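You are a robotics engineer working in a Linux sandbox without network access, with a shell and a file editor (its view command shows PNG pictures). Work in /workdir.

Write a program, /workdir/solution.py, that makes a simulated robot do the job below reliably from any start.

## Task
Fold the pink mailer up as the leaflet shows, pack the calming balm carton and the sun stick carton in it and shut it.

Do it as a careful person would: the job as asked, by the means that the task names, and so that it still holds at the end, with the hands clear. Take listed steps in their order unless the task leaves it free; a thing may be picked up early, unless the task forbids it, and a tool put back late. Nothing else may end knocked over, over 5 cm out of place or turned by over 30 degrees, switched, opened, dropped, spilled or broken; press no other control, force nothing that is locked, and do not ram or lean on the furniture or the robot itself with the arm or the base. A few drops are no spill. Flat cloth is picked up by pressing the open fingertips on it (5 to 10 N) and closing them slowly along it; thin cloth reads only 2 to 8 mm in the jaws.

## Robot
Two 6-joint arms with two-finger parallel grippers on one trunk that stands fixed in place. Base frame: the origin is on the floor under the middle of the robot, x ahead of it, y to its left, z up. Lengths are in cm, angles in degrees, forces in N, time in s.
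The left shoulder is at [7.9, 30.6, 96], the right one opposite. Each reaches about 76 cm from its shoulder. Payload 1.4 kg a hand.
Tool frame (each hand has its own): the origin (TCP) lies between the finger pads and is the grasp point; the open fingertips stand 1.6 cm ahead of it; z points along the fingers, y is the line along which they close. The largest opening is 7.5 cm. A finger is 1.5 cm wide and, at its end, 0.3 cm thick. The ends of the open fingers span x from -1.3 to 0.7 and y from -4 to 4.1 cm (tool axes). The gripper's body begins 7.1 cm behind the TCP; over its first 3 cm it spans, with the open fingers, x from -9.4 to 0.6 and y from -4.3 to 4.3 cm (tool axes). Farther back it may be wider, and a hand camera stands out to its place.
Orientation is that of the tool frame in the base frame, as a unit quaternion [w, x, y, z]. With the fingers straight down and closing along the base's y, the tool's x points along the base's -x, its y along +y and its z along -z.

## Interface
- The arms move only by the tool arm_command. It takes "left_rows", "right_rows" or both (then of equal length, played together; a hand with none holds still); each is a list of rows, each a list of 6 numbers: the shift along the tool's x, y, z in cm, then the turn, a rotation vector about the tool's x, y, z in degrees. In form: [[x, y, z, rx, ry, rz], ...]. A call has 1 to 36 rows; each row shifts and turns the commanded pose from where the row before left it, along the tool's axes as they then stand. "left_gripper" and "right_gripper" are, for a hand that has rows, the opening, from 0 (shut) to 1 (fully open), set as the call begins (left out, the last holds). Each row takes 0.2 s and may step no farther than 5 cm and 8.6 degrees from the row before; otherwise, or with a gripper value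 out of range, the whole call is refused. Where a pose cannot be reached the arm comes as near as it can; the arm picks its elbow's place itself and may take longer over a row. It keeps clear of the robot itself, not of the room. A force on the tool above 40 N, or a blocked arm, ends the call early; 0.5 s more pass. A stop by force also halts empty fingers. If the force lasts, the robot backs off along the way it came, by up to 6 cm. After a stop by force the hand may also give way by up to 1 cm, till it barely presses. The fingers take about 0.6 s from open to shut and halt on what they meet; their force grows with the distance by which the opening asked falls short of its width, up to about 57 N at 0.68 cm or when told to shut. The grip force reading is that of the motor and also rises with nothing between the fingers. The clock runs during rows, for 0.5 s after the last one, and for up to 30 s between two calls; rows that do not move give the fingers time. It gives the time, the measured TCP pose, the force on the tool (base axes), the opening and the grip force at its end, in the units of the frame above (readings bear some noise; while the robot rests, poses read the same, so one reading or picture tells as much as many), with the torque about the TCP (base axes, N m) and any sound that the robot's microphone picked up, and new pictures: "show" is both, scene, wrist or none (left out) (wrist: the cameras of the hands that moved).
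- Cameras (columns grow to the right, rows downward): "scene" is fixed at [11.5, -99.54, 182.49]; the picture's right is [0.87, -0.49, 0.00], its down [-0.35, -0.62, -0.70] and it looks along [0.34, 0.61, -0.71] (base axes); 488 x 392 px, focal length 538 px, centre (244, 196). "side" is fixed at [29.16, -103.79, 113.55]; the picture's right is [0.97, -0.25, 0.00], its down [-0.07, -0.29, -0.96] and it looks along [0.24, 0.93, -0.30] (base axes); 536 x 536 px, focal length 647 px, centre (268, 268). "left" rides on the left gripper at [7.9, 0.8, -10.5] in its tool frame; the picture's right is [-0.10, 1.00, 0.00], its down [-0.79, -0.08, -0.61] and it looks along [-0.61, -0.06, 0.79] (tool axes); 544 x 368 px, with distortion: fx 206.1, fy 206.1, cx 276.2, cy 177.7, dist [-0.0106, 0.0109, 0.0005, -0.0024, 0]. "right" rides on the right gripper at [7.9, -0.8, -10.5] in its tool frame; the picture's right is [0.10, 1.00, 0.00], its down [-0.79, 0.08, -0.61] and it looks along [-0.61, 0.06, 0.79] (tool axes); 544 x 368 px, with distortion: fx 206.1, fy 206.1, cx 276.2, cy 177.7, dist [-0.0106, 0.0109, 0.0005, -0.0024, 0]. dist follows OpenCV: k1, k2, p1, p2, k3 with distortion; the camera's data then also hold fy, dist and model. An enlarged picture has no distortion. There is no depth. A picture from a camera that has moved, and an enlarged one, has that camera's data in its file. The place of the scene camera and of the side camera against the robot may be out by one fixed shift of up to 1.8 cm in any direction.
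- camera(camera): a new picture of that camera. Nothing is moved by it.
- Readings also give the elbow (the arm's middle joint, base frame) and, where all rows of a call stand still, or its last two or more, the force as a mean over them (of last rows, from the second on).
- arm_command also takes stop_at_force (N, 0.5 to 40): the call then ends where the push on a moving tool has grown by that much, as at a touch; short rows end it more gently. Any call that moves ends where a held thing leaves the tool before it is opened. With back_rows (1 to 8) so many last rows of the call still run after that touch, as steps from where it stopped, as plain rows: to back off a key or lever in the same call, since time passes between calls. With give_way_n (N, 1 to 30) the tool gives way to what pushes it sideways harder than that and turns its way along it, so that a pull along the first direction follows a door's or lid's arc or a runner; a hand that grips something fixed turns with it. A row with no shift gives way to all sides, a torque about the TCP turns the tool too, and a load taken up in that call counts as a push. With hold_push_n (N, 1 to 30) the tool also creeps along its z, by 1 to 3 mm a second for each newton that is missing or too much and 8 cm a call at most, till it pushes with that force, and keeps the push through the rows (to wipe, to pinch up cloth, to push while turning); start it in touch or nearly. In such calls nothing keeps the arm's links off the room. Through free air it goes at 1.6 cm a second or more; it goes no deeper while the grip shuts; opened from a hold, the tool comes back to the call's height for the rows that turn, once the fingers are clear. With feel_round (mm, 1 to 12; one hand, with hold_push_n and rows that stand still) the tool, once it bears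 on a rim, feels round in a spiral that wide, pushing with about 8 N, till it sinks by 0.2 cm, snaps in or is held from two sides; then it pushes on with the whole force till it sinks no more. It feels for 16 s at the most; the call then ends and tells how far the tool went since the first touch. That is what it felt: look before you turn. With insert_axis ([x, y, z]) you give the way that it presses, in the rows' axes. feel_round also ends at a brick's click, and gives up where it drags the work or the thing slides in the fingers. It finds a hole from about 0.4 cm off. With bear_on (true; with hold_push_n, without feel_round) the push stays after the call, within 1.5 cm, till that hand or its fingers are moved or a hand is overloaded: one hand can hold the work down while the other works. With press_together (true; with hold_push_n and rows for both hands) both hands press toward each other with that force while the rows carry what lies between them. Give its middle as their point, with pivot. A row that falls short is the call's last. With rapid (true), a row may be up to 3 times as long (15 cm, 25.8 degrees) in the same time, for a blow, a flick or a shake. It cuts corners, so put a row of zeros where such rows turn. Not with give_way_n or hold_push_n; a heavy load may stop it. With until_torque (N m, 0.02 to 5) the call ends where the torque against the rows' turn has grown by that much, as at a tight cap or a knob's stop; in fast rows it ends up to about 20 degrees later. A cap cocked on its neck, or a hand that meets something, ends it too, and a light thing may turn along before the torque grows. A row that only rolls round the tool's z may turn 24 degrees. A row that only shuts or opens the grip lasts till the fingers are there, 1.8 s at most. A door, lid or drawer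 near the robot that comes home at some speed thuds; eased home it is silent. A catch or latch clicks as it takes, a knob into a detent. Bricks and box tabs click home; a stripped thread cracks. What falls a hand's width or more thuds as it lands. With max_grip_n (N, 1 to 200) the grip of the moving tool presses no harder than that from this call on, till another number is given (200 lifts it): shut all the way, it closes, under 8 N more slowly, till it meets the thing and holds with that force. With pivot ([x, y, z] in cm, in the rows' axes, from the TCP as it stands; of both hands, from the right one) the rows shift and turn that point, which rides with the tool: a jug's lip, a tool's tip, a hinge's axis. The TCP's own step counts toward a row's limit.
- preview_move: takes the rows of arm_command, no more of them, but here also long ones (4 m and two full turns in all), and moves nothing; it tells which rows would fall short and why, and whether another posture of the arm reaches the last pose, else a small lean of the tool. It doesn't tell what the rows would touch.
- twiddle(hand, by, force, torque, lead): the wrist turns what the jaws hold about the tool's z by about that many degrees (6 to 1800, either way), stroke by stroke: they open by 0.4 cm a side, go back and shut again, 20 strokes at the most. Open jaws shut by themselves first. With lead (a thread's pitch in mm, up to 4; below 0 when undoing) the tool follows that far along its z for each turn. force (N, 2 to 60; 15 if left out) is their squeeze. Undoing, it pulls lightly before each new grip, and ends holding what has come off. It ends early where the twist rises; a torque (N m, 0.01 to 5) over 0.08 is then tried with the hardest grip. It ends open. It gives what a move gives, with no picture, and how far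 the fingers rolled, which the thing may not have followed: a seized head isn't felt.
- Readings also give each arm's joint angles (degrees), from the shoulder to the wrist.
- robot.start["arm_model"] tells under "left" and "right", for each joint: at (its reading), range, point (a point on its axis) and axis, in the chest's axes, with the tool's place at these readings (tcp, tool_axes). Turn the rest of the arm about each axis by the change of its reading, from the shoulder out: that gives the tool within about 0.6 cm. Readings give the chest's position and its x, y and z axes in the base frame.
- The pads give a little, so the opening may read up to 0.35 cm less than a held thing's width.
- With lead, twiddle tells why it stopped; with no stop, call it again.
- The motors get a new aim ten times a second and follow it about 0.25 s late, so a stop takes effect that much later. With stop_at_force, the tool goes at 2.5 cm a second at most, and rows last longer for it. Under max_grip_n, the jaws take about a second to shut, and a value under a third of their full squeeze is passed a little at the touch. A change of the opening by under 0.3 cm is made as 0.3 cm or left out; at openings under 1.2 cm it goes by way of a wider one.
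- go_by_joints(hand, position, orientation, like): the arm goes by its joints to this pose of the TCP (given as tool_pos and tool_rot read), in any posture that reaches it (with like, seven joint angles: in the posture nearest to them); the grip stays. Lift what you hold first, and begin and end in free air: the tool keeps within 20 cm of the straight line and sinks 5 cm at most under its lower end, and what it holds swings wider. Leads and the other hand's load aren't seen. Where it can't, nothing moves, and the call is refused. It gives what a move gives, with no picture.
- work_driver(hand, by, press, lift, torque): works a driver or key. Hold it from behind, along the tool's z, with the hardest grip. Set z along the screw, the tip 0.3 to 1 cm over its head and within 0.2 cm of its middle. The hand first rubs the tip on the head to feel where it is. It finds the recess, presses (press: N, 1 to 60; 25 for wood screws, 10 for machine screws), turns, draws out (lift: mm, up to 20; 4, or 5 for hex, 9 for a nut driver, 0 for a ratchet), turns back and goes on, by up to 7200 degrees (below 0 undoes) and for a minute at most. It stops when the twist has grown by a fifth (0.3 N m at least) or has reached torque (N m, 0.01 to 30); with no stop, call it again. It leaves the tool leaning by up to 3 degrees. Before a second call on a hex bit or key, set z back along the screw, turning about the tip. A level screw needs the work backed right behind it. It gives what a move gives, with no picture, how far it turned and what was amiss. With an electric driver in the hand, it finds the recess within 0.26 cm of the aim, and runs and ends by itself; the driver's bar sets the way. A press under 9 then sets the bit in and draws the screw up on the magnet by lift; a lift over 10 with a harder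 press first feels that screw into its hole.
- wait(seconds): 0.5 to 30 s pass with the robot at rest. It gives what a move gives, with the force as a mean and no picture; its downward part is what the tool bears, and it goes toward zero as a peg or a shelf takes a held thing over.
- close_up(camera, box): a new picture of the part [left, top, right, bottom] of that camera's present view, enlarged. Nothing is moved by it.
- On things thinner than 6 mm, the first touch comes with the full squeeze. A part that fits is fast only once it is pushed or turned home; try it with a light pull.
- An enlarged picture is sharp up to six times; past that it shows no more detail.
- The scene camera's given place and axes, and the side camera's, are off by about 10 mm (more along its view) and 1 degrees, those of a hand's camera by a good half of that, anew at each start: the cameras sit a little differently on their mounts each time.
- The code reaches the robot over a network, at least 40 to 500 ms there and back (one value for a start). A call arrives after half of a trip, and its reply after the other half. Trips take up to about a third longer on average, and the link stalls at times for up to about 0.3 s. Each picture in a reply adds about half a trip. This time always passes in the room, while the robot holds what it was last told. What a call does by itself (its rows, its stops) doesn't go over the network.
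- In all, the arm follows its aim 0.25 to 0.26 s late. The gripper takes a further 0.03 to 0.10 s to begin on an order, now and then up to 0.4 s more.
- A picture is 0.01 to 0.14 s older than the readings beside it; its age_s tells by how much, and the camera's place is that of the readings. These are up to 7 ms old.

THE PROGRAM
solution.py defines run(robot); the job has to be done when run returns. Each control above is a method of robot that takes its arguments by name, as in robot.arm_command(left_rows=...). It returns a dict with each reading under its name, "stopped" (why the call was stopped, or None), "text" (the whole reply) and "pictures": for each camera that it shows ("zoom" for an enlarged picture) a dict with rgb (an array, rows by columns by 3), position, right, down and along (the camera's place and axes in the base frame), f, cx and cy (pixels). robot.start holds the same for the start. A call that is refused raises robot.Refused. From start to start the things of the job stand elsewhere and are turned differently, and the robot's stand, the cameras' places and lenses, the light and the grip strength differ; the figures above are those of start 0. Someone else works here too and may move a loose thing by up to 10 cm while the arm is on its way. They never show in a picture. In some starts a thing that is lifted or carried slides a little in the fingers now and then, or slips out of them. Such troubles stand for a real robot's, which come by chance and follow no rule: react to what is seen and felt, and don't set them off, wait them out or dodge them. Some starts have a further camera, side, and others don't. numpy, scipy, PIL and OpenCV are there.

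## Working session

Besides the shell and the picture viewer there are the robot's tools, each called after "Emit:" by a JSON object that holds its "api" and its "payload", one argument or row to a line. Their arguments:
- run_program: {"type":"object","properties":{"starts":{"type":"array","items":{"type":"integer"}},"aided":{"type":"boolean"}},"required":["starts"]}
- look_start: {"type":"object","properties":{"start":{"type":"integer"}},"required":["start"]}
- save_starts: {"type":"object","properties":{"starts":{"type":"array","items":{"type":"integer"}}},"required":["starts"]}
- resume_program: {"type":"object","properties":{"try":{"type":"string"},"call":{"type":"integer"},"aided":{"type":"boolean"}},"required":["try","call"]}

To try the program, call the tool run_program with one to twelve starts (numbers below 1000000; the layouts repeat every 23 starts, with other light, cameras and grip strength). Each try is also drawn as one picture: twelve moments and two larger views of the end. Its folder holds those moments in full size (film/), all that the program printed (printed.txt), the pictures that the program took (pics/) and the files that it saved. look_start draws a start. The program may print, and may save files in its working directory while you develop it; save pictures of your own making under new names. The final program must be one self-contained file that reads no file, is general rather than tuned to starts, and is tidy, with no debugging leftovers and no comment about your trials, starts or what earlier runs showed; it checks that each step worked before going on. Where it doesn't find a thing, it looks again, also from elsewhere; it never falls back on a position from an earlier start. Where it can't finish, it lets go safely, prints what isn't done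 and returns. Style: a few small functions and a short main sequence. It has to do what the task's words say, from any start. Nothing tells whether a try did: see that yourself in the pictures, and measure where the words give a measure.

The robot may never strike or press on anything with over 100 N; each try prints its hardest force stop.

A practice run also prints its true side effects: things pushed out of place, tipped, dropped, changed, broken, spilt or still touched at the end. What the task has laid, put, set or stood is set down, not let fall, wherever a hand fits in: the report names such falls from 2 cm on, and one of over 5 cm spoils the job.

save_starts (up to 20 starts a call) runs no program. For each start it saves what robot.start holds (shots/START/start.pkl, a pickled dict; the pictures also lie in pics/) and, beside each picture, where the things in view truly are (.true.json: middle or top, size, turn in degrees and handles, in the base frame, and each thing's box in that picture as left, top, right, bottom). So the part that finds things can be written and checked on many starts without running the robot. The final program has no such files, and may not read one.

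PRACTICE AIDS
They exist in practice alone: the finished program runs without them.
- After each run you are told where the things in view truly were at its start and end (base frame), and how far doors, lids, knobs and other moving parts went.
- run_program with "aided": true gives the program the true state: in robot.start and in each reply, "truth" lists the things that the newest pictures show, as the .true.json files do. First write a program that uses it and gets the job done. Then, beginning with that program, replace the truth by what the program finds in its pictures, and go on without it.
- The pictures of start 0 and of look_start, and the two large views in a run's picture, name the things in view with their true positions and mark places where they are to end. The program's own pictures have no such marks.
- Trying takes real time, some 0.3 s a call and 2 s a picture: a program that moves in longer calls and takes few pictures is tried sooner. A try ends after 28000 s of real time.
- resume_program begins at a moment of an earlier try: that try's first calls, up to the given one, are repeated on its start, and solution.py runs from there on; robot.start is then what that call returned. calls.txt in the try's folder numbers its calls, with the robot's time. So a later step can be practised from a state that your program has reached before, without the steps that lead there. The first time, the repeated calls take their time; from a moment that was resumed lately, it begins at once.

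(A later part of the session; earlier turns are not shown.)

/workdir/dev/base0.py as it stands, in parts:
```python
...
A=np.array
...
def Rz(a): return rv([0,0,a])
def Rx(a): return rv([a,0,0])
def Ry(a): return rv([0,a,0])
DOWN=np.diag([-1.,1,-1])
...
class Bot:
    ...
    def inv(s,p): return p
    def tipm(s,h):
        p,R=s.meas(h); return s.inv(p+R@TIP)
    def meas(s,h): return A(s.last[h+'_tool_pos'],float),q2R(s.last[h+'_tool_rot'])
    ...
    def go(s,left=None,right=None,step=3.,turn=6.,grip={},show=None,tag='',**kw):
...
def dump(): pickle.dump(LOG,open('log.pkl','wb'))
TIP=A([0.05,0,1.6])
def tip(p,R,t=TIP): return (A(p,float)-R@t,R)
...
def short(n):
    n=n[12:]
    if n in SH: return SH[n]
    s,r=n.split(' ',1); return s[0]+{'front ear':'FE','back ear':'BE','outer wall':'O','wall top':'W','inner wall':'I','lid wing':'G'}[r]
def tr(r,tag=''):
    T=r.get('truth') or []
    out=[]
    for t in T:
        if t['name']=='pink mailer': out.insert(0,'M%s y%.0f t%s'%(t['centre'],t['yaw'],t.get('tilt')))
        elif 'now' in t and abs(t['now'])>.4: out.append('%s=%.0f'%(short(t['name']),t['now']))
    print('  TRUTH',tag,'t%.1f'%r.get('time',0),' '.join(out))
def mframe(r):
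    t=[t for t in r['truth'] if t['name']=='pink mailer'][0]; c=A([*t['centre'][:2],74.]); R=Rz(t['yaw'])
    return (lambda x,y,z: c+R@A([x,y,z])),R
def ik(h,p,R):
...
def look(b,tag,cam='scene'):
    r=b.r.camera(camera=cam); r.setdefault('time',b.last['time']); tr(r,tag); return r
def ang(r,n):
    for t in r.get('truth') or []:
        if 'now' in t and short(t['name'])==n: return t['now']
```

Emit:
{"api": "run_program", "payload": {
  "starts": [21],
  "aided": true
}}

```text
start 21: the program ran to its end; ended at 226 s after 86 calls; force stops 0; side effects: care box is still touched; picture: runs/011_start21/film.png
truly, at the start (base frame, cm): pink mailer middle [33.1, 8.2, 74.1], turned -102.0 degrees; calming balm carton middle [50.4, 34.7, 74.9], turned -177.0 degrees; pink mailer inside top [33.5, 8.1, 74.3], turned -102.0 degrees; sun stick carton middle [37.8, -24.7, 74.9], turned 82.0 degrees; pink mailer right wall top middle [29.8, -7.0, 74.1], turned to 0.0 degrees (shut 90.0, open 0.0); pink mailer right outer wall middle [30.6, -3.6, 74.1], turned to -0.0 degrees (shut 90.0, open 0.0); pink mailer right inner wall middle [29.1, -10.3, 74.1], turned to 0.0 degrees (shut 90.0, open 0.0); pink mailer right front ear middle [22.3, -0.7, 74.1], turned to -0.0 degrees (shut 90.0, open 0.0); pink mailer right back ear middle [39.2, -4.4, 74.1], turned to 0.0 degrees (shut 90.0, open 0.0); pink mailer front wall middle [24.6, 10.0, 74.1], turned to 0.0 degrees (shut 90.0, open 0.0); pink mailer back wall middle [41.7, 6.3, 74.1], turned to -0.0 degrees (shut 90.0, open 0.0); pink mailer right lid wing middle [48.1, -5.4, 74.1], turned to 0.0 degrees (shut 90.0, open 0.0); pink mailer lid middle [50.2, 4.4, 74.1], turned to -0.0 degrees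 (shut 90.0, open 0.0); pink mailer left front ear middle [27.0, 20.8, 74.1], turned to -0.0 degrees (shut 90.0, open 0.0); pink mailer left outer wall middle [35.7, 19.9, 74.1], turned to -0.0 degrees (shut 90.0, open 0.0); pink mailer left back ear middle [43.9, 17.1, 74.1], turned to 0.0 degrees (shut 90.0, open 0.0)
truly, at the end (base frame, cm): pink mailer middle [33.1, 8.1, 74.1], turned -102.0 degrees; calming balm carton middle [50.4, 34.7, 74.9], turned -177.0 degrees; pink mailer inside top [33.5, 8.0, 74.3], turned -102.0 degrees; sun stick carton middle [37.8, -24.7, 74.9], turned 82.0 degrees; pink mailer right back ear middle [39.3, -4.4, 74.1], turned to -0.0 degrees (shut 90.0, open 0.0); pink mailer left outer wall middle [35.6, 19.9, 74.1], turned to 0.0 degrees (shut 90.0, open 0.0); pink mailer left wall top middle [36.3, 23.3, 74.1], turned to -0.0 degrees (shut 90.0, open 0.0); pink mailer left back ear middle [43.9, 17.1, 74.1], turned to 0.0 degrees (shut 90.0, open 0.0); pink mailer right outer wall middle [30.6, -3.6, 74.1], turned to -0.0 degrees (shut 90.0, open 0.0); pink mailer back wall middle [41.7, 6.3, 74.1], turned to 0.0 degrees (shut 90.0, open 0.0); pink mailer right lid wing middle [48.1, -5.3, 74.1], turned to -0.0 degrees (shut 90.0, open 0.0); pink mailer left front ear middle [26.9, 20.7, 74.2], turned to 0.0 degrees (shut 90.0, open 0.0); pink mailer right wall top middle [29.9, -7.0, 74.1], turned to -0.0 degrees (shut 90.0, open 0.0); pink mailer front wall middle [24.5, 10.0, 74.1], turned to 0.0 degrees (shut 90.0, open 0.0); pink mailer left inner wall middle [37.1, 26.6, 74.1], turned to 0.0 degrees (shut 90.0, open 0.0); pink mailer lid middle [50.2, 4.5, 74.1], turned to 0.0 degrees (shut 90.0, open 0.0)
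truly, parts that move: pink mailer right wall top turns from 90 (shut) to 0 (open) degrees: 0 at the start, 0 to 0 on the way, -0 at the end; pink mailer right outer wall turns from 90 (shut) to 0 (open) degrees: -0 at the start, -0 to -0 on the way, -0 at the end; pink mailer right inner wall turns from 90 (shut) to 0 (open) degrees: 0 at the start, 0 to 0 on the way, 0 at the end; pink mailer right front ear turns from 90 (shut) to 0 (open) degrees: -0 at the start, -0 to -0 on the way, -0 at the end; pink mailer right back ear turns from 90 (shut) to 0 (open) degrees: 0 at the start, 0 to 11.1 on the way, -0 at the end; pink mailer front wall turns from 90 (shut) to 0 (open) degrees: 0 at the start, 0 to 0 on the way, 0 at the end; pink mailer back wall turns from 90 (shut) to 0 (open) degrees: -0 at the start, -0 to -0 on the way, 0 at the end; pink mailer right lid wing turns from 90 (shut) to 0 (open) degrees: 0 at the start, 0 to 0 on the way, -0 at the end
outer -5 z0 0.13 (13.58 0.08)6.9 (13.48 0.15)7.4 (13.58 0.04)9.1 (13.54 0.05)7.6
outer 0 z0 0.08 (13.55 0.11)6.7 (13.50 0.09)7.3 (13.52 0.07)6.9 (13.48 0.07)5.6
outer 6 z0 0.10 (13.48 0.07)0.8 (13.46 0.03)6.0 (13.52 0.05)0.7 (13.45 0.03)6.9
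inner 3 z0 0.08 (13.40 0.45)0.4 (13.32 0.65)11.1 (12.75 0.34)-0.0 (11.72 0.35)-0.0
inner 8 z0 0.08 (13.36 0.08)7.8 (13.35 0.04)6.8 (13.43 0.03)7.5 (13.34 0.03)7.2
inner 15 z0 0.08 (13.40 0.07)7.4 (13.34 0.06)4.6 (13.41 0.04)6.7 (13.35 0.05)4.8
```

```bash
cd /workdir
cat > dev/e3.py <<'E'
def run(robot):
    b=Bot(robot); M,Rm=mframe(robot.start); b.inv=lambda p:(p-M(0,0,0))@Rm
    F=Rm@Rz(90)   # x toward lid, y toward left side
    RL=F@Rz(-30)@Rx(-25)@DOWN
    b.go(left=[tip(M(-7,-2,5),RL)],grip={'left':0})
    b.go(left=[tip(M(-7,-2,-2),RL)],step=1)
    RR=F@Rx(-5)@DOWN; y=8.2
    b.go(right=[tip(M(15,y,4),RR)],grip={'right':0})
    b.go(right=[tip(M(15,y,1),RR),tip(M(15,y,-.6),RR)],step=.5)
    z0=b.tipm('right')[2]
    b.go(right=[tip(M(15,y,z0-.3),RR),tip(M(11.7,y,z0-.3),RR)],step=.4)
    r=b.go(right=[tip(M(11.5,y,2),RR)],step=.4,tag='10',show='wrist'); tr(r)
    RR=F@Rx(10)@DOWN
    r=b.go(right=[tip(M(11.2,y,3.5),RR)],step=.4,turn=3,tag='30',show='wrist'); tr(r)
    r=b.go(right=[tip(M(10.5,y,2.4),RR)],step=.4,tag='under',show='wrist'); tr(r)
    r=b.go(right=[tip(M(14.5,y,.6),RR)],step=.7,show='wrist'); tr(r)
    def arc(a,r=4.2): return tip(M(8.48+r*np.cos(np.radians(a))+.4*np.sin(np.radians(a)),y,z0+r*np.sin(np.radians(a))),RR)
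    for a,a0 in ((70,10),(90,20),(120,40),(140,60),(160,70)):
        r=b.go(right=[arc(k,3.8) for k in range(a0,a+1,10)],step=.7,tag=str(a),show='wrist'); tr(r)
        r=b.go(right=[arc(k,3.8) for k in range(a-10,a0-1,-10)],step=1,show='wrist'); tr(r)
        if a in(90,160):
            for w in (5,20): robot.wait(seconds=w); look(b,'wait%d'%w,'right')
    dump()
E
cat dev/base0.py dev/e3.py > solution.py
```

```text
(no output)
```

Emit:
{"api": "run_program", "payload": {
  "starts": [21],
  "aided": true
}}

```text
start 21: the program ran to its end; ended at 101 s after 27 calls; force stops 0; side effects: care box is still touched; picture: runs/012_start21/film.png
truly, at the start (base frame, cm): pink mailer middle [33.1, 8.2, 74.1], turned -102.0 degrees; calming balm carton middle [50.4, 34.7, 74.9], turned -177.0 degrees; pink mailer inside top [33.5, 8.1, 74.3], turned -102.0 degrees; sun stick carton middle [37.8, -24.7, 74.9], turned 82.0 degrees; pink mailer right wall top middle [29.8, -7.0, 74.1], turned to 0.0 degrees (shut 90.0, open 0.0); pink mailer right outer wall middle [30.6, -3.6, 74.1], turned to -0.0 degrees (shut 90.0, open 0.0); pink mailer right inner wall middle [29.1, -10.3, 74.1], turned to 0.0 degrees (shut 90.0, open 0.0); pink mailer right front ear middle [22.3, -0.7, 74.1], turned to -0.0 degrees (shut 90.0, open 0.0); pink mailer right back ear middle [39.2, -4.4, 74.1], turned to 0.0 degrees (shut 90.0, open 0.0); pink mailer front wall middle [24.6, 10.0, 74.1], turned to 0.0 degrees (shut 90.0, open 0.0); pink mailer back wall middle [41.7, 6.3, 74.1], turned to -0.0 degrees (shut 90.0, open 0.0); pink mailer right lid wing middle [48.1, -5.4, 74.1], turned to 0.0 degrees (shut 90.0, open 0.0); pink mailer lid middle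 [50.2, 4.4, 74.1], turned to -0.0 degrees (shut 90.0, open 0.0); pink mailer left front ear middle [27.0, 20.8, 74.1], turned to -0.0 degrees (shut 90.0, open 0.0); pink mailer left outer wall middle [35.7, 19.9, 74.1], turned to -0.0 degrees (shut 90.0, open 0.0); pink mailer left back ear middle [43.9, 17.1, 74.1], turned to 0.0 degrees (shut 90.0, open 0.0)
truly, at the end (base frame, cm): pink mailer middle [33.1, 8.1, 74.1], turned -102.0 degrees; calming balm carton middle [50.4, 34.7, 74.9], turned -177.0 degrees; pink mailer inside top [33.5, 8.0, 74.3], turned -102.0 degrees; sun stick carton middle [37.8, -24.7, 74.9], turned 82.0 degrees; pink mailer left outer wall middle [35.6, 19.8, 74.2], turned to 0.0 degrees (shut 90.0, open 0.0); pink mailer right back ear middle [39.3, -4.5, 74.2], turned to 0.0 degrees (shut 90.0, open 0.0); pink mailer left wall top middle [36.4, 23.3, 74.2], turned to -0.0 degrees (shut 90.0, open 0.0); pink mailer left front ear middle [27.0, 20.7, 74.1], turned to 0.0 degrees (shut 90.0, open 0.0); pink mailer right outer wall middle [30.6, -3.6, 74.2], turned to -0.0 degrees (shut 90.0, open 0.0); pink mailer right lid wing middle [48.1, -5.4, 74.2], turned to -0.0 degrees (shut 90.0, open 0.0); pink mailer right wall top middle [29.8, -7.0, 74.1], turned to 0.0 degrees (shut 90.0, open 0.0); pink mailer left back ear middle [43.9, 17.0, 74.1], turned to 0.0 degrees (shut 90.0, open 0.0); pink mailer left inner wall middle [37.1, 26.6, 74.2], turned to -0.0 degrees (shut 90.0, open 0.0); pink mailer front wall middle [24.5, 10.0, 74.1], turned to 0.0 degrees (shut 90.0, open 0.0); pink mailer back wall middle [41.7, 6.3, 74.1], turned to -0.0 degrees (shut 90.0, open 0.0); pink mailer right inner wall middle [29.1, -10.4, 74.2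], turned to 0.0 degrees (shut 90.0, open 0.0)
truly, parts that move: pink mailer right wall top turns from 90 (shut) to 0 (open) degrees: 0 at the start, 0 to 0 on the way, 0 at the end; pink mailer right outer wall turns from 90 (shut) to 0 (open) degrees: -0 at the start, -0 to -0 on the way, -0 at the end; pink mailer right inner wall turns from 90 (shut) to 0 (open) degrees: 0 at the start, 0 to 0 on the way, 0 at the end; pink mailer right front ear turns from 90 (shut) to 0 (open) degrees: -0 at the start, -0 to -0 on the way, -0 at the end; pink mailer right back ear turns from 90 (shut) to 0 (open) degrees: 0 at the start, 0 to 9.9 on the way, 0 at the end; pink mailer front wall turns from 90 (shut) to 0 (open) degrees: 0 at the start, 0 to 0 on the way, 0 at the end; pink mailer back wall turns from 90 (shut) to 0 (open) degrees: -0 at the start, -0 to -0 on the way, -0 at the end; pink mailer right lid wing turns from 90 (shut) to 0 (open) degrees: 0 at the start, 0 to 0 on the way, -0 at the end
10 r c [11.5  8.2  2. ] m [13.49  8.11  1.18] a3.7 F [0.2, -2.5, -0.5] w 0.0
  TRUTH  t15.4 M[33.1, 8.2, 74.1] y-102 t0 rBE=10
30 r c [11.2  8.2  3.5] m [11.36  8.09  3.22] a0.6 F [1.2, 2.0, -1.1] w 0.0
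  TRUTH  t17.2 M[33.1, 8.2, 74.1] y-102 t0
under r c [10.5  8.2  2.4] m [10.81  8.23  2.51] a0.2 F [-2.2, -0.6, 0.3] w 0.0
  TRUTH  t18.8 M[33.1, 8.2, 74.1] y-102 t0
  TRUTH  t21.0 M[33.1, 8.2, 74.1] y-102 t0
70 r c [10.16  8.2   3.7 ] m [10.25  8.27  3.66] a0.3 F [-0.8, -0.6, -0.4] w 0.0
  TRUTH  t23.9 M[33.1, 8.2, 74.1] y-102 t0
  TRUTH  t26.0 M[33.1, 8.2, 74.1] y-102 t0
90 r c [8.88 8.2  3.93] m [8.86 8.31 4.02] a0.7 F [-1.8, -1.3, 0.3] w 0.0
  TRUTH  t28.4 M[33.1, 8.2, 74.1] y-102 t0
  TRUTH  t30.6 M[33.1, 8.1, 74.1] y-102 t0
  TRUTH wait5 t30.6 M[33.1, 8.1, 74.1] y-102 t0
  TRUTH wait20 t30.6 M[33.1, 8.1, 74.1] y-102 t0
120 r c [6.93 8.2  3.42] m [7.01 8.24 3.59] a0.7 F [-2.1, -1.4, 0.5] w 0.0
  TRUTH  t60.3 M[33.1, 8.1, 74.1] y-102 t0
  TRUTH  t62.7 M[33.1, 8.1, 74.1] y-102 t0
140 r c [5.83 8.2  2.57] m [5.88 8.34 2.7 ] a0.7 F [-0.8, -0.7, -0.1] w 0.0
  TRUTH  t65.5 M[33.1, 8.1, 74.1] y-102 t0
  TRUTH  t67.9 M[33.1, 8.1, 74.1] y-102 t0
160 r c [5.05 8.2  1.42] m [5.26 8.12 1.59] a0.5 F [-0.2, -1.0, 0.4] w 0.0
  TRUTH  t70.7 M[33.1, 8.1, 74.1] y-102 t0
  TRUTH  t73.5 M[33.1, 8.1, 74.1] y-102 t0
  TRUTH wait5 t73.5 M[33.1, 8.1, 74.1] y-102 t0
  TRUTH wait20 t73.5 M[33.1, 8.1, 74.1] y-102 t0
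```

```bash
cd /workdir; cat > dev/e3.py <<'E'
def run(robot):
    b=Bot(robot); M,Rm=mframe(robot.start); b.inv=lambda p:(p-M(0,0,0))@Rm
    F=Rm@Rz(90)   # x toward lid, y toward left side
    RL=F@Rz(-30)@Rx(-25)@DOWN
    b.go(left=[tip(M(-7,-2,5),RL)],grip={'left':0})
    b.go(left=[tip(M(-7,-2,-2.5),RL)],step=1)
    y=8.2
    for face,t,push in (('outer',-5,2.5),('inner',10,2.5),('inner',20,2.5),('inner',10,3.5),('outer',-10,3.5),('inner',30,2.)):
        RR=F@Rx(t)@DOWN
        T={'outer':TIP,'inner':A([.05,-3.9,1.6])}[face]
        g=lambda x,z:tip(M(x,y,z),RR,T)
        def m(): p,R=b.meas('right'); return b.inv(p+R@T)
        b.go(right=[g(15,3)],grip={'right':float(face=='inner')})
        b.go(right=[g(15,1),g(15,-.6)],step=.5)
        z0=m()[2]
        b.go(right=[g(15,z0-.2),g(13.7-push,z0-.2)],step=.4); out=[]; a0=0
        for a in (10,20,30,45,60):
            r=b.go(right=[g(8.48+5.2*np.cos(k)-push*np.cos(k),z0+.5+5.2*np.sin(k)-push*np.sin(k)*.5) for k in np.radians(np.linspace(a0,a,3)[1:])],step=.4,show='wrist'); a0=a
            v=ang(r,'rBE'); out.append('(%.2f %.2f)%s'%(m()[0],m()[2]-z0,v))
            if v is not None and v<a/3: break
        r=b.go(right=[g(15.5,3)],step=1.5,show='wrist')
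        print(face,t,push,*out,'free',ang(r,'rBE'))
        if (ang(r,'rBE') or 0)>3: break
    for w in (5,20): robot.wait(seconds=w); look(b,'wait%d'%w,'right')
    dump()
E
cat dev/base0.py dev/e3.py > solution.py
```

```text
(no output)
```

Emit:
{"api": "run_program", "payload": {
  "starts": [21],
  "aided": true
}}

```text
start 21: the program ran to its end; ended at 63 s after 23 calls; force stops 0; side effects: care box is still touched; picture: runs/013_start21/film.png
truly, at the start (base frame, cm): pink mailer middle [33.1, 8.2, 74.1], turned -102.0 degrees; calming balm carton middle [50.4, 34.7, 74.9], turned -177.0 degrees; pink mailer inside top [33.5, 8.1, 74.3], turned -102.0 degrees; sun stick carton middle [37.8, -24.7, 74.9], turned 82.0 degrees; pink mailer right wall top middle [29.8, -7.0, 74.1], turned to 0.0 degrees (shut 90.0, open 0.0); pink mailer right outer wall middle [30.6, -3.6, 74.1], turned to -0.0 degrees (shut 90.0, open 0.0); pink mailer right inner wall middle [29.1, -10.3, 74.1], turned to 0.0 degrees (shut 90.0, open 0.0); pink mailer right front ear middle [22.3, -0.7, 74.1], turned to -0.0 degrees (shut 90.0, open 0.0); pink mailer right back ear middle [39.2, -4.4, 74.1], turned to 0.0 degrees (shut 90.0, open 0.0); pink mailer front wall middle [24.6, 10.0, 74.1], turned to 0.0 degrees (shut 90.0, open 0.0); pink mailer back wall middle [41.7, 6.3, 74.1], turned to -0.0 degrees (shut 90.0, open 0.0); pink mailer right lid wing middle [48.1, -5.4, 74.1], turned to 0.0 degrees (shut 90.0, open 0.0); pink mailer lid middle [50.2, 4.4, 74.1], turned to -0.0 degrees (shut 90.0, open 0.0); pink mailer left front ear middle [27.0, 20.8, 74.1], turned to -0.0 degrees (shut 90.0, open 0.0); pink mailer left outer wall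 middle [35.7, 19.9, 74.1], turned to -0.0 degrees (shut 90.0, open 0.0); pink mailer left back ear middle [43.9, 17.1, 74.1], turned to 0.0 degrees (shut 90.0, open 0.0)
truly, at the end (base frame, cm): pink mailer middle [33.1, 8.1, 74.1], turned -102.0 degrees; calming balm carton middle [50.4, 34.7, 74.9], turned -177.0 degrees; pink mailer inside top [33.5, 8.1, 74.3], turned -102.0 degrees; sun stick carton middle [37.8, -24.7, 74.9], turned 82.0 degrees; pink mailer right back ear middle [39.3, -4.3, 74.9], turned to 17.1 degrees (shut 90.0, open 0.0); pink mailer left outer wall middle [35.6, 19.9, 74.1], turned to 0.0 degrees (shut 90.0, open 0.0); pink mailer left wall top middle [36.4, 23.3, 74.2], turned to -0.0 degrees (shut 90.0, open 0.0); pink mailer left front ear middle [27.0, 20.7, 74.1], turned to 0.0 degrees (shut 90.0, open 0.0); pink mailer right outer wall middle [30.6, -3.6, 74.2], turned to -0.0 degrees (shut 90.0, open 0.0); pink mailer right wall top middle [29.9, -7.0, 74.2], turned to -0.0 degrees (shut 90.0, open 0.0); pink mailer right lid wing middle [48.1, -5.3, 74.2], turned to -0.0 degrees (shut 90.0, open 0.0); pink mailer left back ear middle [43.9, 17.1, 74.1], turned to 0.0 degrees (shut 90.0, open 0.0); pink mailer left inner wall middle [37.1, 26.6, 74.2], turned to -0.0 degrees (shut 90.0, open 0.0); pink mailer front wall middle [24.6, 10.0, 74.1], turned to 0.0 degrees (shut 90.0, open 0.0); pink mailer right inner wall middle [29.2, -10.4, 74.2], turned to 0.0 degrees (shut 90.0, open 0.0); pink mailer back wall middle [41.7, 6.3, 74.1], turned to -0.0 degrees (shut 90.0, open 0.0)
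truly, parts that move: pink mailer right wall top turns from 90 (shut) to 0 (open) degrees: 0 at the start, 0 to 0 on the way, -0 at the end; pink mailer right outer wall turns from 90 (shut) to 0 (open) degrees: -0 at the start, -0 to -0 on the way, -0 at the end; pink mailer right inner wall turns from 90 (shut) to 0 (open) degrees: 0 at the start, 0 to 0 on the way, 0 at the end; pink mailer right front ear turns from 90 (shut) to 0 (open) degrees: -0 at the start, -0 to -0 on the way, -0 at the end; pink mailer right back ear turns from 90 (shut) to 0 (open) degrees: 0 at the start, 0 to 42.1 on the way, 17.1 at the end; pink mailer front wall turns from 90 (shut) to 0 (open) degrees: 0 at the start, 0 to 0 on the way, 0 at the end; pink mailer back wall turns from 90 (shut) to 0 (open) degrees: -0 at the start, -0 to -0 on the way, -0 at the end; pink mailer right lid wing turns from 90 (shut) to 0 (open) degrees: 0 at the start, 0 to 0 on the way, -0 at the end
outer -5 2.5 (13.52 0.50)3.6 (13.42 1.19)11.1 (13.21 1.79)18.1 (11.27 2.77)2.8 free 2.8
inner 10 2.5 (13.29 0.54)7.4 (13.24 1.01)12.0 (13.08 1.56)18.7 (12.69 2.52)30.7 (12.07 3.35)42.1 free 17.1
  TRUTH wait5 t36.2 M[33.1, 8.2, 74.1] y-102 t0 rBE=17
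  TRUTH wait20 t36.2 M[33.1, 8.1, 74.1] y-102 t0 rBE=17
```

```bash
cd /workdir
cat > dev/e3.py <<'E'
def run(robot):
    b=Bot(robot); Rm=Rz(-102); M=lambda x,y,z:A([33.1,8.1,74])+Rm@A([x,y,z]); b.inv=lambda p:(p-M(0,0,0))@Rm
    F=Rm@Rz(90)
    RR=F@Rx(10)@DOWN; y=8.2; z0=.1
    b.go(right=[tip(M(17,y,3),RR)],grip={'right':0})
    b.go(right=[tip(M(16,y,.4),RR)])
    def arc(a,r=4.2): return tip(M(8.48+r*np.cos(np.radians(a))+.4*np.sin(np.radians(a)),y,z0+r*np.sin(np.radians(a))),RR)
    b.go(right=[tip(M(12.6,y,.4),RR)],step=.5)
    for a,a0 in ((60,10),(90,20),(120,40),(140,60),(165,70)):
        r=b.go(right=[arc(k,3.8) for k in range(a0,a+1,10)],step=.7,show='wrist'); tr(r,a)
        r=b.go(right=[arc(k,3.8) for k in range(a-10,a0-1,-10)],step=1,show='wrist'); tr(r)
    for w in (5,25): robot.wait(seconds=w); look(b,'wait%d'%w,'right')
    dump()
E
cat dev/base0.py dev/e3.py > solution.py; tail -6 runs/013_start21/calls.txt
```

```text
18 34.6 s arm_command
19 36.2 s arm_command
20 42.0 s wait
21 42.2 s camera
22 63.0 s wait
23 63.2 s camera
```

Emit:
{"api": "resume_program", "payload": {
  "try": "013_start21",
  "call": 19,
  "aided": true
}}

```text
start 21: the program ran to its end; ended at 97 s after 17 calls; force stops 0; side effects: care box is still touched; picture: runs/014_start21/film.png
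truly, at the start (base frame, cm): pink mailer middle [33.1, 8.2, 74.1], turned -102.0 degrees; calming balm carton middle [50.4, 34.7, 74.9], turned -177.0 degrees; pink mailer inside top [33.5, 8.1, 74.3], turned -102.0 degrees; sun stick carton middle [37.8, -24.7, 74.9], turned 82.0 degrees; pink mailer right wall top middle [29.8, -7.0, 74.1], turned to 0.0 degrees (shut 90.0, open 0.0); pink mailer right outer wall middle [30.6, -3.6, 74.1], turned to -0.0 degrees (shut 90.0, open 0.0); pink mailer right inner wall middle [29.1, -10.3, 74.1], turned to 0.0 degrees (shut 90.0, open 0.0); pink mailer right front ear middle [22.3, -0.7, 74.1], turned to -0.0 degrees (shut 90.0, open 0.0); pink mailer right back ear middle [39.2, -4.4, 74.1], turned to 0.0 degrees (shut 90.0, open 0.0); pink mailer front wall middle [24.6, 10.0, 74.1], turned to 0.0 degrees (shut 90.0, open 0.0); pink mailer back wall middle [41.7, 6.3, 74.1], turned to -0.0 degrees (shut 90.0, open 0.0); pink mailer right lid wing middle [48.1, -5.4, 74.1], turned to 0.0 degrees (shut 90.0, open 0.0); pink mailer lid middle [50.2, 4.4, 74.1], turned to -0.0 degrees (shut 90.0, open 0.0); pink mailer left front ear middle [27.0, 20.8, 74.1], turned to -0.0 degrees (shut 90.0, open 0.0); pink mailer left outer wall middle [35.7, 19.9, 74.1], turned to -0.0 degrees (shut 90.0, open 0.0); pink mailer left back ear middle [43.9, 17.1, 74.1], turned to 0.0 degrees (shut 90.0, open 0.0)
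truly, at the end (base frame, cm): pink mailer middle [33.1, 8.1, 74.1], turned -102.0 degrees; calming balm carton middle [50.4, 34.7, 74.9], turned -177.0 degrees; pink mailer inside top [33.5, 8.0, 74.3], turned -102.0 degrees; sun stick carton middle [37.8, -24.7, 74.9], turned 82.0 degrees; pink mailer right back ear middle [39.7, -2.5, 76.6], turned to 77.5 degrees (shut 90.0, open 0.0); pink mailer left outer wall middle [35.6, 19.9, 74.1], turned to 0.0 degrees (shut 90.0, open 0.0); pink mailer left wall top middle [36.3, 23.3, 74.2], turned to -0.0 degrees (shut 90.0, open 0.0); pink mailer left front ear middle [26.9, 20.7, 74.1], turned to 0.0 degrees (shut 90.0, open 0.0); pink mailer right outer wall middle [30.6, -3.6, 74.2], turned to -0.0 degrees (shut 90.0, open 0.0); pink mailer right lid wing middle [48.1, -5.3, 74.2], turned to -0.0 degrees (shut 90.0, open 0.0); pink mailer left back ear middle [43.9, 17.1, 74.1], turned to 0.0 degrees (shut 90.0, open 0.0); pink mailer right wall top middle [29.9, -7.0, 74.2], turned to -0.0 degrees (shut 90.0, open 0.0); pink mailer left inner wall middle [37.1, 26.6, 74.2], turned to -0.0 degrees (shut 90.0, open 0.0); pink mailer front wall middle [24.5, 10.0, 74.1], turned to 0.0 degrees (shut 90.0, open 0.0); pink mailer back wall middle [41.7, 6.3, 74.1], turned to -0.0 degrees (shut 90.0, open 0.0); pink mailer right inner wall middle [29.2, -10.4, 74.2], turned to 0.0 degrees (shut 90.0, open 0.0)
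truly, parts that move: pink mailer right wall top turns from 90 (shut) to 0 (open) degrees: 0 at the start, 0 to 0 on the way, -0 at the end; pink mailer right outer wall turns from 90 (shut) to 0 (open) degrees: -0 at the start, -0 to -0 on the way, -0 at the end; pink mailer right inner wall turns from 90 (shut) to 0 (open) degrees: 0 at the start, 0 to 0 on the way, 0 at the end; pink mailer right front ear turns from 90 (shut) to 0 (open) degrees: -0 at the start, -0 to -0 on the way, -0 at the end; pink mailer right back ear turns from 90 (shut) to 0 (open) degrees: 0 at the start, 0 to 149.2 on the way, 77.5 at the end; pink mailer front wall turns from 90 (shut) to 0 (open) degrees: 0 at the start, 0 to 0 on the way, 0 at the end; pink mailer back wall turns from 90 (shut) to 0 (open) degrees: -0 at the start, -0 to -0 on the way, -0 at the end; pink mailer right lid wing turns from 90 (shut) to 0 (open) degrees: 0 at the start, 0 to 0 on the way, -0 at the end
  TRUTH 60 t42.8 M[33.1, 8.2, 74.1] y-102 t0 rBE=46
  TRUTH  t44.6 M[33.1, 8.2, 74.1] y-102 t0 rBE=23
  TRUTH 90 t47.0 M[33.1, 8.2, 74.1] y-102 t0 rBE=73
  TRUTH  t49.2 M[33.1, 8.2, 74.1] y-102 t0 rBE=36
  TRUTH 120 t52.0 M[33.1, 8.1, 74.1] y-102 t0 rBE=101
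  TRUTH  t54.4 M[33.1, 8.1, 74.1] y-102 t0 rBE=51
  TRUTH 140 t57.2 M[33.1, 8.1, 74.1] y-102 t0 rBE=127
  TRUTH  t59.6 M[33.1, 8.1, 74.1] y-102 t0 rBE=64
  TRUTH 165 t62.4 M[33.1, 8.1, 74.1] y-102 t0 rBE=149
  TRUTH  t65.0 M[33.1, 8.1, 74.1] y-102 t0 rBE=78
  TRUTH wait5 t65.0 M[33.1, 8.1, 74.1] y-102 t0 rBE=78
  TRUTH wait25 t65.0 M[33.1, 8.1, 74.1] y-102 t0 rBE=78
```

```bash
cd /workdir
cat > dev/e3.py <<'E'
def run(robot):
    b=Bot(robot); Rm=Rz(-102); M=lambda x,y,z:A([33.1,8.1,74])+Rm@A([x,y,z]); b.inv=lambda p:(p-M(0,0,0))@Rm
    F=Rm@Rz(90)
    RR=F@Rx(10)@DOWN; y=8.2; z0=.1
    def arc(a,r=4.2): return tip(M(8.48+r*np.cos(np.radians(a))+.4*np.sin(np.radians(a)),y,z0+r*np.sin(np.radians(a))),RR)
    r=b.go(right=[arc(k,3.8) for k in range(70,161,10)],step=.7,show='wrist'); tr(r,'again')
    robot.wait(seconds=30)
    r=b.go(right=[arc(k,3.8) for k in range(150,69,-10)],step=1,show='wrist'); tr(r,'after hold')
    r=b.go(right=[arc(k,3.8) for k in range(70,171,10)]+[tip(M(4.7,y,-.7),RR)],step=.7,show='wrist',tag='flat'); tr(r,'flat')
    r=b.go(right=[arc(k,3.8) for k in range(170,69,-10)],step=1,show='wrist'); tr(r,'after flat')
    r=b.go(right=[arc(k,3.8) for k in range(70,171,10)]+[tip(M(5,y,-2.5),RR)],step=.7,show='wrist',tag='hard'); tr(r,'hard')
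    robot.wait(seconds=5)
    r=b.go(right=[arc(k,3.8) for k in range(170,69,-10)],step=1,show='wrist'); tr(r,'after hard')
    b.go(right=[tip(M(11,y,8),RR),tip(M(6,y,8),RR),tip(M(6,y,4),RR)])
    for a in (60,35,10):
        r=b.go(right=[arc(k,4.3) for k in range(120,a-1,-5)],step=1,show='wrist'); tr(r,'back %d'%a)
        r=b.go(right=[arc(k,4.3) for k in range(a,121,10)],step=1,show='wrist'); tr(r,'  free')
    dump()
E
cat dev/base0.py dev/e3.py > solution.py; tail -6 runs/014_start21/calls.txt
```

```text
31 62.4 s arm_command
32 65.0 s arm_command
33 70.8 s wait
34 71.0 s camera
35 96.8 s wait
36 97.0 s camera
```

Emit:
{"api": "resume_program", "payload": {
  "try": "014_start21",
  "call": 32,
  "aided": true
}}

```text
start 21: the program ran to its end; ended at 145 s after 15 calls; force stops 0; side effects: care box is still touched; picture: runs/015_start21/film.png
truly, at the start (base frame, cm): pink mailer middle [33.1, 8.2, 74.1], turned -102.0 degrees; calming balm carton middle [50.4, 34.7, 74.9], turned -177.0 degrees; pink mailer inside top [33.5, 8.1, 74.3], turned -102.0 degrees; sun stick carton middle [37.8, -24.7, 74.9], turned 82.0 degrees; pink mailer right wall top middle [29.8, -7.0, 74.1], turned to 0.0 degrees (shut 90.0, open 0.0); pink mailer right outer wall middle [30.6, -3.6, 74.1], turned to -0.0 degrees (shut 90.0, open 0.0); pink mailer right inner wall middle [29.1, -10.3, 74.1], turned to 0.0 degrees (shut 90.0, open 0.0); pink mailer right front ear middle [22.3, -0.7, 74.1], turned to -0.0 degrees (shut 90.0, open 0.0); pink mailer right back ear middle [39.2, -4.4, 74.1], turned to 0.0 degrees (shut 90.0, open 0.0); pink mailer front wall middle [24.6, 10.0, 74.1], turned to 0.0 degrees (shut 90.0, open 0.0);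 pink mailer back wall middle [41.7, 6.3, 74.1], turned to -0.0 degrees (shut 90.0, open 0.0); pink mailer right lid wing middle [48.1, -5.4, 74.1], turned to 0.0 degrees (shut 90.0, open 0.0); pink mailer lid middle [50.2, 4.4, 74.1], turned to -0.0 degrees (shut 90.0, open 0.0); pink mailer left front ear middle [27.0, 20.8, 74.1], turned to -0.0 degrees (shut 90.0, open 0.0); pink mailer left outer wall middle [35.7, 19.9, 74.1], turned to -0.0 degrees (shut 90.0, open 0.0); pink mailer left back ear middle [43.9, 17.1, 74.1], turned to 0.0 degrees (shut 90.0, open 0.0)
truly, at the end (base frame, cm): pink mailer middle [33.1, 8.1, 74.1], turned -102.0 degrees; calming balm carton middle [50.4, 34.7, 74.9], turned -177.0 degrees; pink mailer inside top [33.5, 8.0, 74.3], turned -102.0 degrees; sun stick carton middle [37.8, -24.7, 74.9], turned 82.0 degrees; pink mailer left outer wall middle [35.6, 19.8, 74.1], turned to 0.0 degrees (shut 90.0, open 0.0); pink mailer right back ear middle [39.4, -3.8, 75.8], turned to 42.5 degrees (shut 90.0, open 0.0); pink mailer left wall top middle [36.3, 23.3, 74.2], turned to -0.0 degrees (shut 90.0, open 0.0); pink mailer left front ear middle [26.9, 20.7, 74.1], turned to 0.0 degrees (shut 90.0, open 0.0); pink mailer back wall middle [41.7, 6.3, 74.1], turned to -0.0 degrees (shut 90.0, open 0.0); pink mailer left back ear middle [43.9, 17.1, 74.2], turned to 0.0 degrees (shut 90.0, open 0.0); pink mailer right lid wing middle [48.1, -5.3, 74.2], turned to 0.0 degrees (shut 90.0, open 0.0); pink mailer left inner wall middle [37.0, 26.6, 74.2], turned to -0.0 degrees (shut 90.0, open 0.0); pink mailer front wall middle [24.5, 9.9, 74.1], turned to 0.0 degrees (shut 90.0, open 0.0); pink mailer right outer wall middle [30.6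, -3.6, 74.2], turned to -0.0 degrees (shut 90.0, open 0.0); pink mailer lid middle [50.2, 4.5, 74.2], turned to 0.0 degrees (shut 90.0, open 0.0); pink mailer right wall top middle [29.9, -7.0, 74.2], turned to -0.0 degrees (shut 90.0, open 0.0)
truly, parts that move: pink mailer right wall top turns from 90 (shut) to 0 (open) degrees: 0 at the start, 0 to 0 on the way, -0 at the end; pink mailer right outer wall turns from 90 (shut) to 0 (open) degrees: -0 at the start, -0 to -0 on the way, -0 at the end; pink mailer right inner wall turns from 90 (shut) to 0 (open) degrees: 0 at the start, 0 to 0 on the way, 0 at the end; pink mailer right front ear turns from 90 (shut) to 0 (open) degrees: -0 at the start, -0 to -0 on the way, -0 at the end; pink mailer right back ear turns from 90 (shut) to 0 (open) degrees: 0 at the start, 0 to 172 on the way, 42.5 at the end; pink mailer front wall turns from 90 (shut) to 0 (open) degrees: 0 at the start, 0 to 0 on the way, 0 at the end; pink mailer back wall turns from 90 (shut) to 0 (open) degrees: -0 at the start, -0 to -0 on the way, -0 at the end; pink mailer right lid wing turns from 90 (shut) to 0 (open) degrees: 0 at the start, 0 to 0 on the way, 0 at the end
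  TRUTH again t67.8 M[33.1, 8.1, 74.1] y-102 t0 rBE=151
  TRUTH after hold t101.1 M[33.1, 8.1, 74.1] y-102 t0 rBE=91
flat r c [ 4.7  8.2 -0.7] m [4.56 8.26 1.  ] a0.9 F [-3.1, -1.6, 4.6] w 0.0
  TRUTH flat t104.8 M[33.1, 8.1, 74.1] y-102 t0 rBE=172
  TRUTH after flat t108.0 M[33.1, 8.1, 74.1] y-102 t0 rBE=98
hard r c [ 5.   8.2 -2.5] m [4.66 8.4  0.93] a1.6 F [1.1, -1.4, 10.4] w 0.0
  TRUTH hard t112.0 M[33.1, 8.1, 74.1] y-102 t0 rBE=172
  TRUTH after hard t121.3 M[33.1, 8.1, 74.1] y-102 t0 rBE=103
  TRUTH back 60 t126.6 M[33.1, 8.1, 74.1] y-102 t0 rBE=51
  TRUTH   free t128.8 M[33.1, 8.1, 74.1] y-102 t0 rBE=81
  TRUTH back 35 t133.2 M[33.1, 8.1, 74.1] y-102 t0 rBE=30
  TRUTH   free t135.8 M[33.1, 8.1, 74.1] y-102 t0 rBE=61
  TRUTH back 10 t141.2 M[33.1, 8.1, 74.1] y-102 t0 rBE=12
  TRUTH   free t144.4 M[33.1, 8.1, 74.1] y-102 t0 rBE=42
```

```bash
cd /workdir
cat >> dev/base0.py <<'E'
ORDER='F B L T lG rG lFE rFE lBE rBE lO lW lI rO rW rI'.split()
def state(r,tag=''):
    T=r.get('truth') or []; d={short(t['name']):t['now'] for t in T if 'now' in t}
    m=[t for t in T if t['name']=='pink mailer']
    print('  #',tag,('%s y%.0f t%s'%(m[0]['centre'],m[0]['yaw'],m[0].get('tilt')) if m else ''),' '.join('%s=%.0f'%(k,d[k]) for k in ORDER if k in d and abs(d[k])>.6))
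E
cat > dev/e4.py <<'E'
def run(robot):
    b=Bot(robot); M,Rm=mframe(robot.start); b.inv=lambda p:(p-M(0,0,0))@Rm
    F=Rm@Rz(90)
    # drag and turn
    R=F@DOWN
    b.go(left=[tip(M(0,0,4),R)],grip={'left':1})
    r=b.go(left=[tip(M(0,0,-.6),R)],step=1,tag='press')
    r=b.go(left=[tip(A([33.1,2,73.4]),R)],step=1,tag='drag',show='wrist'); state(r)
    r=b.go(left=[tip(A([33.1,2,73.4]),Rz(30)@R)],turn=3,tag='turn',show='wrist'); state(r)
    r=b.go(left=[tip(A([31,-1,73.4]),Rz(10)@R)],step=1,turn=3,tag='both',show='wrist'); state(r)
    r=b.go(left=[tip(A([31,-1,79]),Rz(10)@R)],show='both'); state(r)
    M,Rm=mframe(r); F=Rm@Rz(90); b.inv=lambda p:(p-M(0,0,0))@Rm
    RL=F@Rx(-25)@Ry(-15)@DOWN
    b.go(left=[tip(M(-7,9,5),RL)],grip={'left':0})
    b.go(left=[tip(M(-7,9,-2.5),RL)],step=1,tag='hold')
    RR=F@Rx(10)@Ry(-15)@DOWN; T=A([.45,-3.9,1.6]); y=18.6
    g=lambda x,z:tip(M(x,y,z),RR,T)
    print(ik('right',*g(14.3,0)),ik('right',*g(3,0)))
    def m(): p,R=b.meas('right'); return b.inv(p+R@T)
    b.go(right=[g(14.3,4)],grip={'right':1})
    b.go(right=[g(14.3,1),g(14.3,-.6)],step=.5); z0=m()[2]; push=2.5
    b.go(right=[g(14.3,z0-.2),g(13.05-push,z0-.2)],step=.4); print(m(),z0); a0=0
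    for a in (15,30,45,60,80):
        r=b.go(right=[g(7.72+(5.3-push)*np.cos(k),z0+.5+(5.3-push*.5)*np.sin(k)) for k in np.radians(np.linspace(a0,a,4)[1:])],step=.4,show='wrist'); a0=a
        state(r,m())
    r=b.go(right=[g(15.5,3)],step=1.5,show='both'); state(r,'free')
    dump()
E
cat dev/base0.py dev/e4.py > solution.py
```

```text
(no output)
```

Emit:
{"api": "run_program", "payload": {
  "starts": [21],
  "aided": true
}}

```text
start 21: the program ran to its end; ended at 35 s after 17 calls; force stops 1, the hardest at 44 N; side effects: care box is still touched; picture: runs/016_start21/film.png
truly, at the start (base frame, cm): pink mailer middle [33.1, 8.2, 74.1], turned -102.0 degrees; calming balm carton middle [50.4, 34.7, 74.9], turned -177.0 degrees; pink mailer inside top [33.5, 8.1, 74.3], turned -102.0 degrees; sun stick carton middle [37.8, -24.7, 74.9], turned 82.0 degrees; pink mailer right wall top middle [29.8, -7.0, 74.1], turned to 0.0 degrees (shut 90.0, open 0.0); pink mailer right outer wall middle [30.6, -3.6, 74.1], turned to -0.0 degrees (shut 90.0, open 0.0); pink mailer right inner wall middle [29.1, -10.3, 74.1], turned to 0.0 degrees (shut 90.0, open 0.0); pink mailer right front ear middle [22.3, -0.7, 74.1], turned to -0.0 degrees (shut 90.0, open 0.0); pink mailer right back ear middle [39.2, -4.4, 74.1], turned to 0.0 degrees (shut 90.0, open 0.0); pink mailer front wall middle [24.6, 10.0, 74.1], turned to 0.0 degrees (shut 90.0, open 0.0); pink mailer back wall middle [41.7, 6.3, 74.1], turned to -0.0 degrees (shut 90.0, open 0.0); pink mailer right lid wing middle [48.1, -5.4, 74.1], turned to 0.0 degrees (shut 90.0, open 0.0); pink mailer lid middle [50.2, 4.4, 74.1], turned to -0.0 degrees (shut 90.0, open 0.0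); pink mailer left front ear middle [27.0, 20.8, 74.1], turned to -0.0 degrees (shut 90.0, open 0.0); pink mailer left outer wall middle [35.7, 19.9, 74.1], turned to -0.0 degrees (shut 90.0, open 0.0); pink mailer left back ear middle [43.9, 17.1, 74.1], turned to 0.0 degrees (shut 90.0, open 0.0)
truly, at the end (base frame, cm): pink mailer middle [38.5, 11.9, 74.1], turned -107.0 degrees; calming balm carton middle [51.3, 34.9, 74.9], turned -169.0 degrees; pink mailer inside top [38.9, 11.7, 74.3], turned -107.0 degrees; sun stick carton middle [37.8, -24.7, 74.9], turned 82.0 degrees; pink mailer left outer wall middle [42.1, 23.3, 74.2], turned to 0.0 degrees (shut 90.0, open 0.0); pink mailer left wall top middle [43.1, 26.7, 74.2], turned to 0.0 degrees (shut 90.0, open 0.0); pink mailer right lid wing middle [52.3, -2.9, 74.2], turned to 0.0 degrees (shut 90.0, open 0.0); pink mailer left back ear middle [50.1, 19.8, 74.2], turned to 0.1 degrees (shut 90.0, open 0.0); pink mailer left front ear middle [33.5, 24.9, 74.2], turned to 0.0 degrees (shut 90.0, open 0.0); pink mailer right back ear middle [43.6, -1.2, 74.2], turned to 0.0 degrees (shut 90.0, open 0.0); pink mailer left inner wall middle [44.1, 29.9, 74.2], turned to 0.0 degrees (shut 90.0, open 0.0); pink mailer back wall middle [47.0, 9.3, 74.2], turned to 0.0 degrees (shut 90.0, open 0.0); pink mailer front wall middle [30.2, 14.4, 74.2], turned to 0.1 degrees (shut 90.0, open 0.0); pink mailer right wall top middle [34.0, -2.9, 74.2], turned to 0.0 degrees (shut 90.0, open 0.0); pink mailer right inner wall middle [33.0, -6.2, 74.2], turned to 0.0 degrees (shut 90.0, open 0.0); pink mailer right outer wall middle [35.0, 0.4, 74.2], turned to 0.0 degrees (shut 90.0, open 0.0)
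truly, parts that move: pink mailer right wall top turns from 90 (shut) to 0 (open) degrees: 0 at the start, 0 to 0 on the way, 0 at the end; pink mailer right outer wall turns from 90 (shut) to 0 (open) degrees: -0 at the start, -0 to -0 on the way, 0 at the end; pink mailer right inner wall turns from 90 (shut) to 0 (open) degrees: 0 at the start, 0 to 0 on the way, 0 at the end; pink mailer right front ear turns from 90 (shut) to 0 (open) degrees: -0 at the start, -0 to -0 on the way, 0 at the end; pink mailer right back ear turns from 90 (shut) to 0 (open) degrees: 0 at the start, 0 to 0 on the way, 0 at the end; pink mailer front wall turns from 90 (shut) to 0 (open) degrees: 0 at the start, 0 to 0.1 on the way, 0.1 at the end; pink mailer back wall turns from 90 (shut) to 0 (open) degrees: -0 at the start, -0 to -0 on the way, 0 at the end; pink mailer right lid wing turns from 90 (shut) to 0 (open) degrees: 0 at the start, 0 to 0 on the way, 0 at the end
press l c [-0.  -0.  -0.6] m [0.01 0.29 0.48] a0.3 F [-0.4, 1.3, 7.3] w 7.47
drag l c [ 6.06  1.29 -0.6 ] m [0.27 0.29 0.51] a0.6 F [0.1, 2.5, 6.3] w 7.47
  #  [33.1, 8.0, 74.1] y-102 t0 
turn l c [ 6.06  1.29 -0.6 ] m [ 0.77 -1.05  0.54] a3.5 F [-2.2, 1.8, 7.9] w 7.47
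  #  [33.2, 7.9, 74.1] y-102 t0 
both l c [ 9.44 -0.14 -0.6 ] m [ 1.58 -0.6   0.6 ] a11.0 F [0.9, 2.9, 8.5] w 7.47
  #  [33.2, 7.3, 74.1] y-102 t0 
  #  [33.1, 7.2, 74.1] y-102 t0 
STOP stopped in row 8 (left hand): the force on the tool passed its limit at 44 N (the readings are from after the stop); the commanded pose is now the measured one
hold l c [-7.   9.  -2.5] m [-12.67   5.72   1.13] a18.9 F [0.8, 1.0, 0.6] w 0.0
[25.14 51.14 81.8  29.14 -1.29 38.26  8.83] [34.67 72.86 38.86 50.79 -4.2  47.34  1.23]
[10.88 18.69  0.24] 0.14710034365496938
  # [10.74 18.54  1.09] [38.5, 11.9, 74.1] y-107 t0 
  # [10.51 18.65  2.2 ] [38.5, 11.9, 74.1] y-107 t0 
  # [ 9.92 18.67  3.13] [38.5, 11.9, 74.1] y-107 t0 
  # [ 9.31 18.71  4.03] [38.5, 11.9, 74.1] y-107 t0 
  # [ 8.23 18.72  4.84] [38.5, 11.9, 74.1] y-107 t0 
  # free [38.5, 11.9, 74.1] y-107 t0
```

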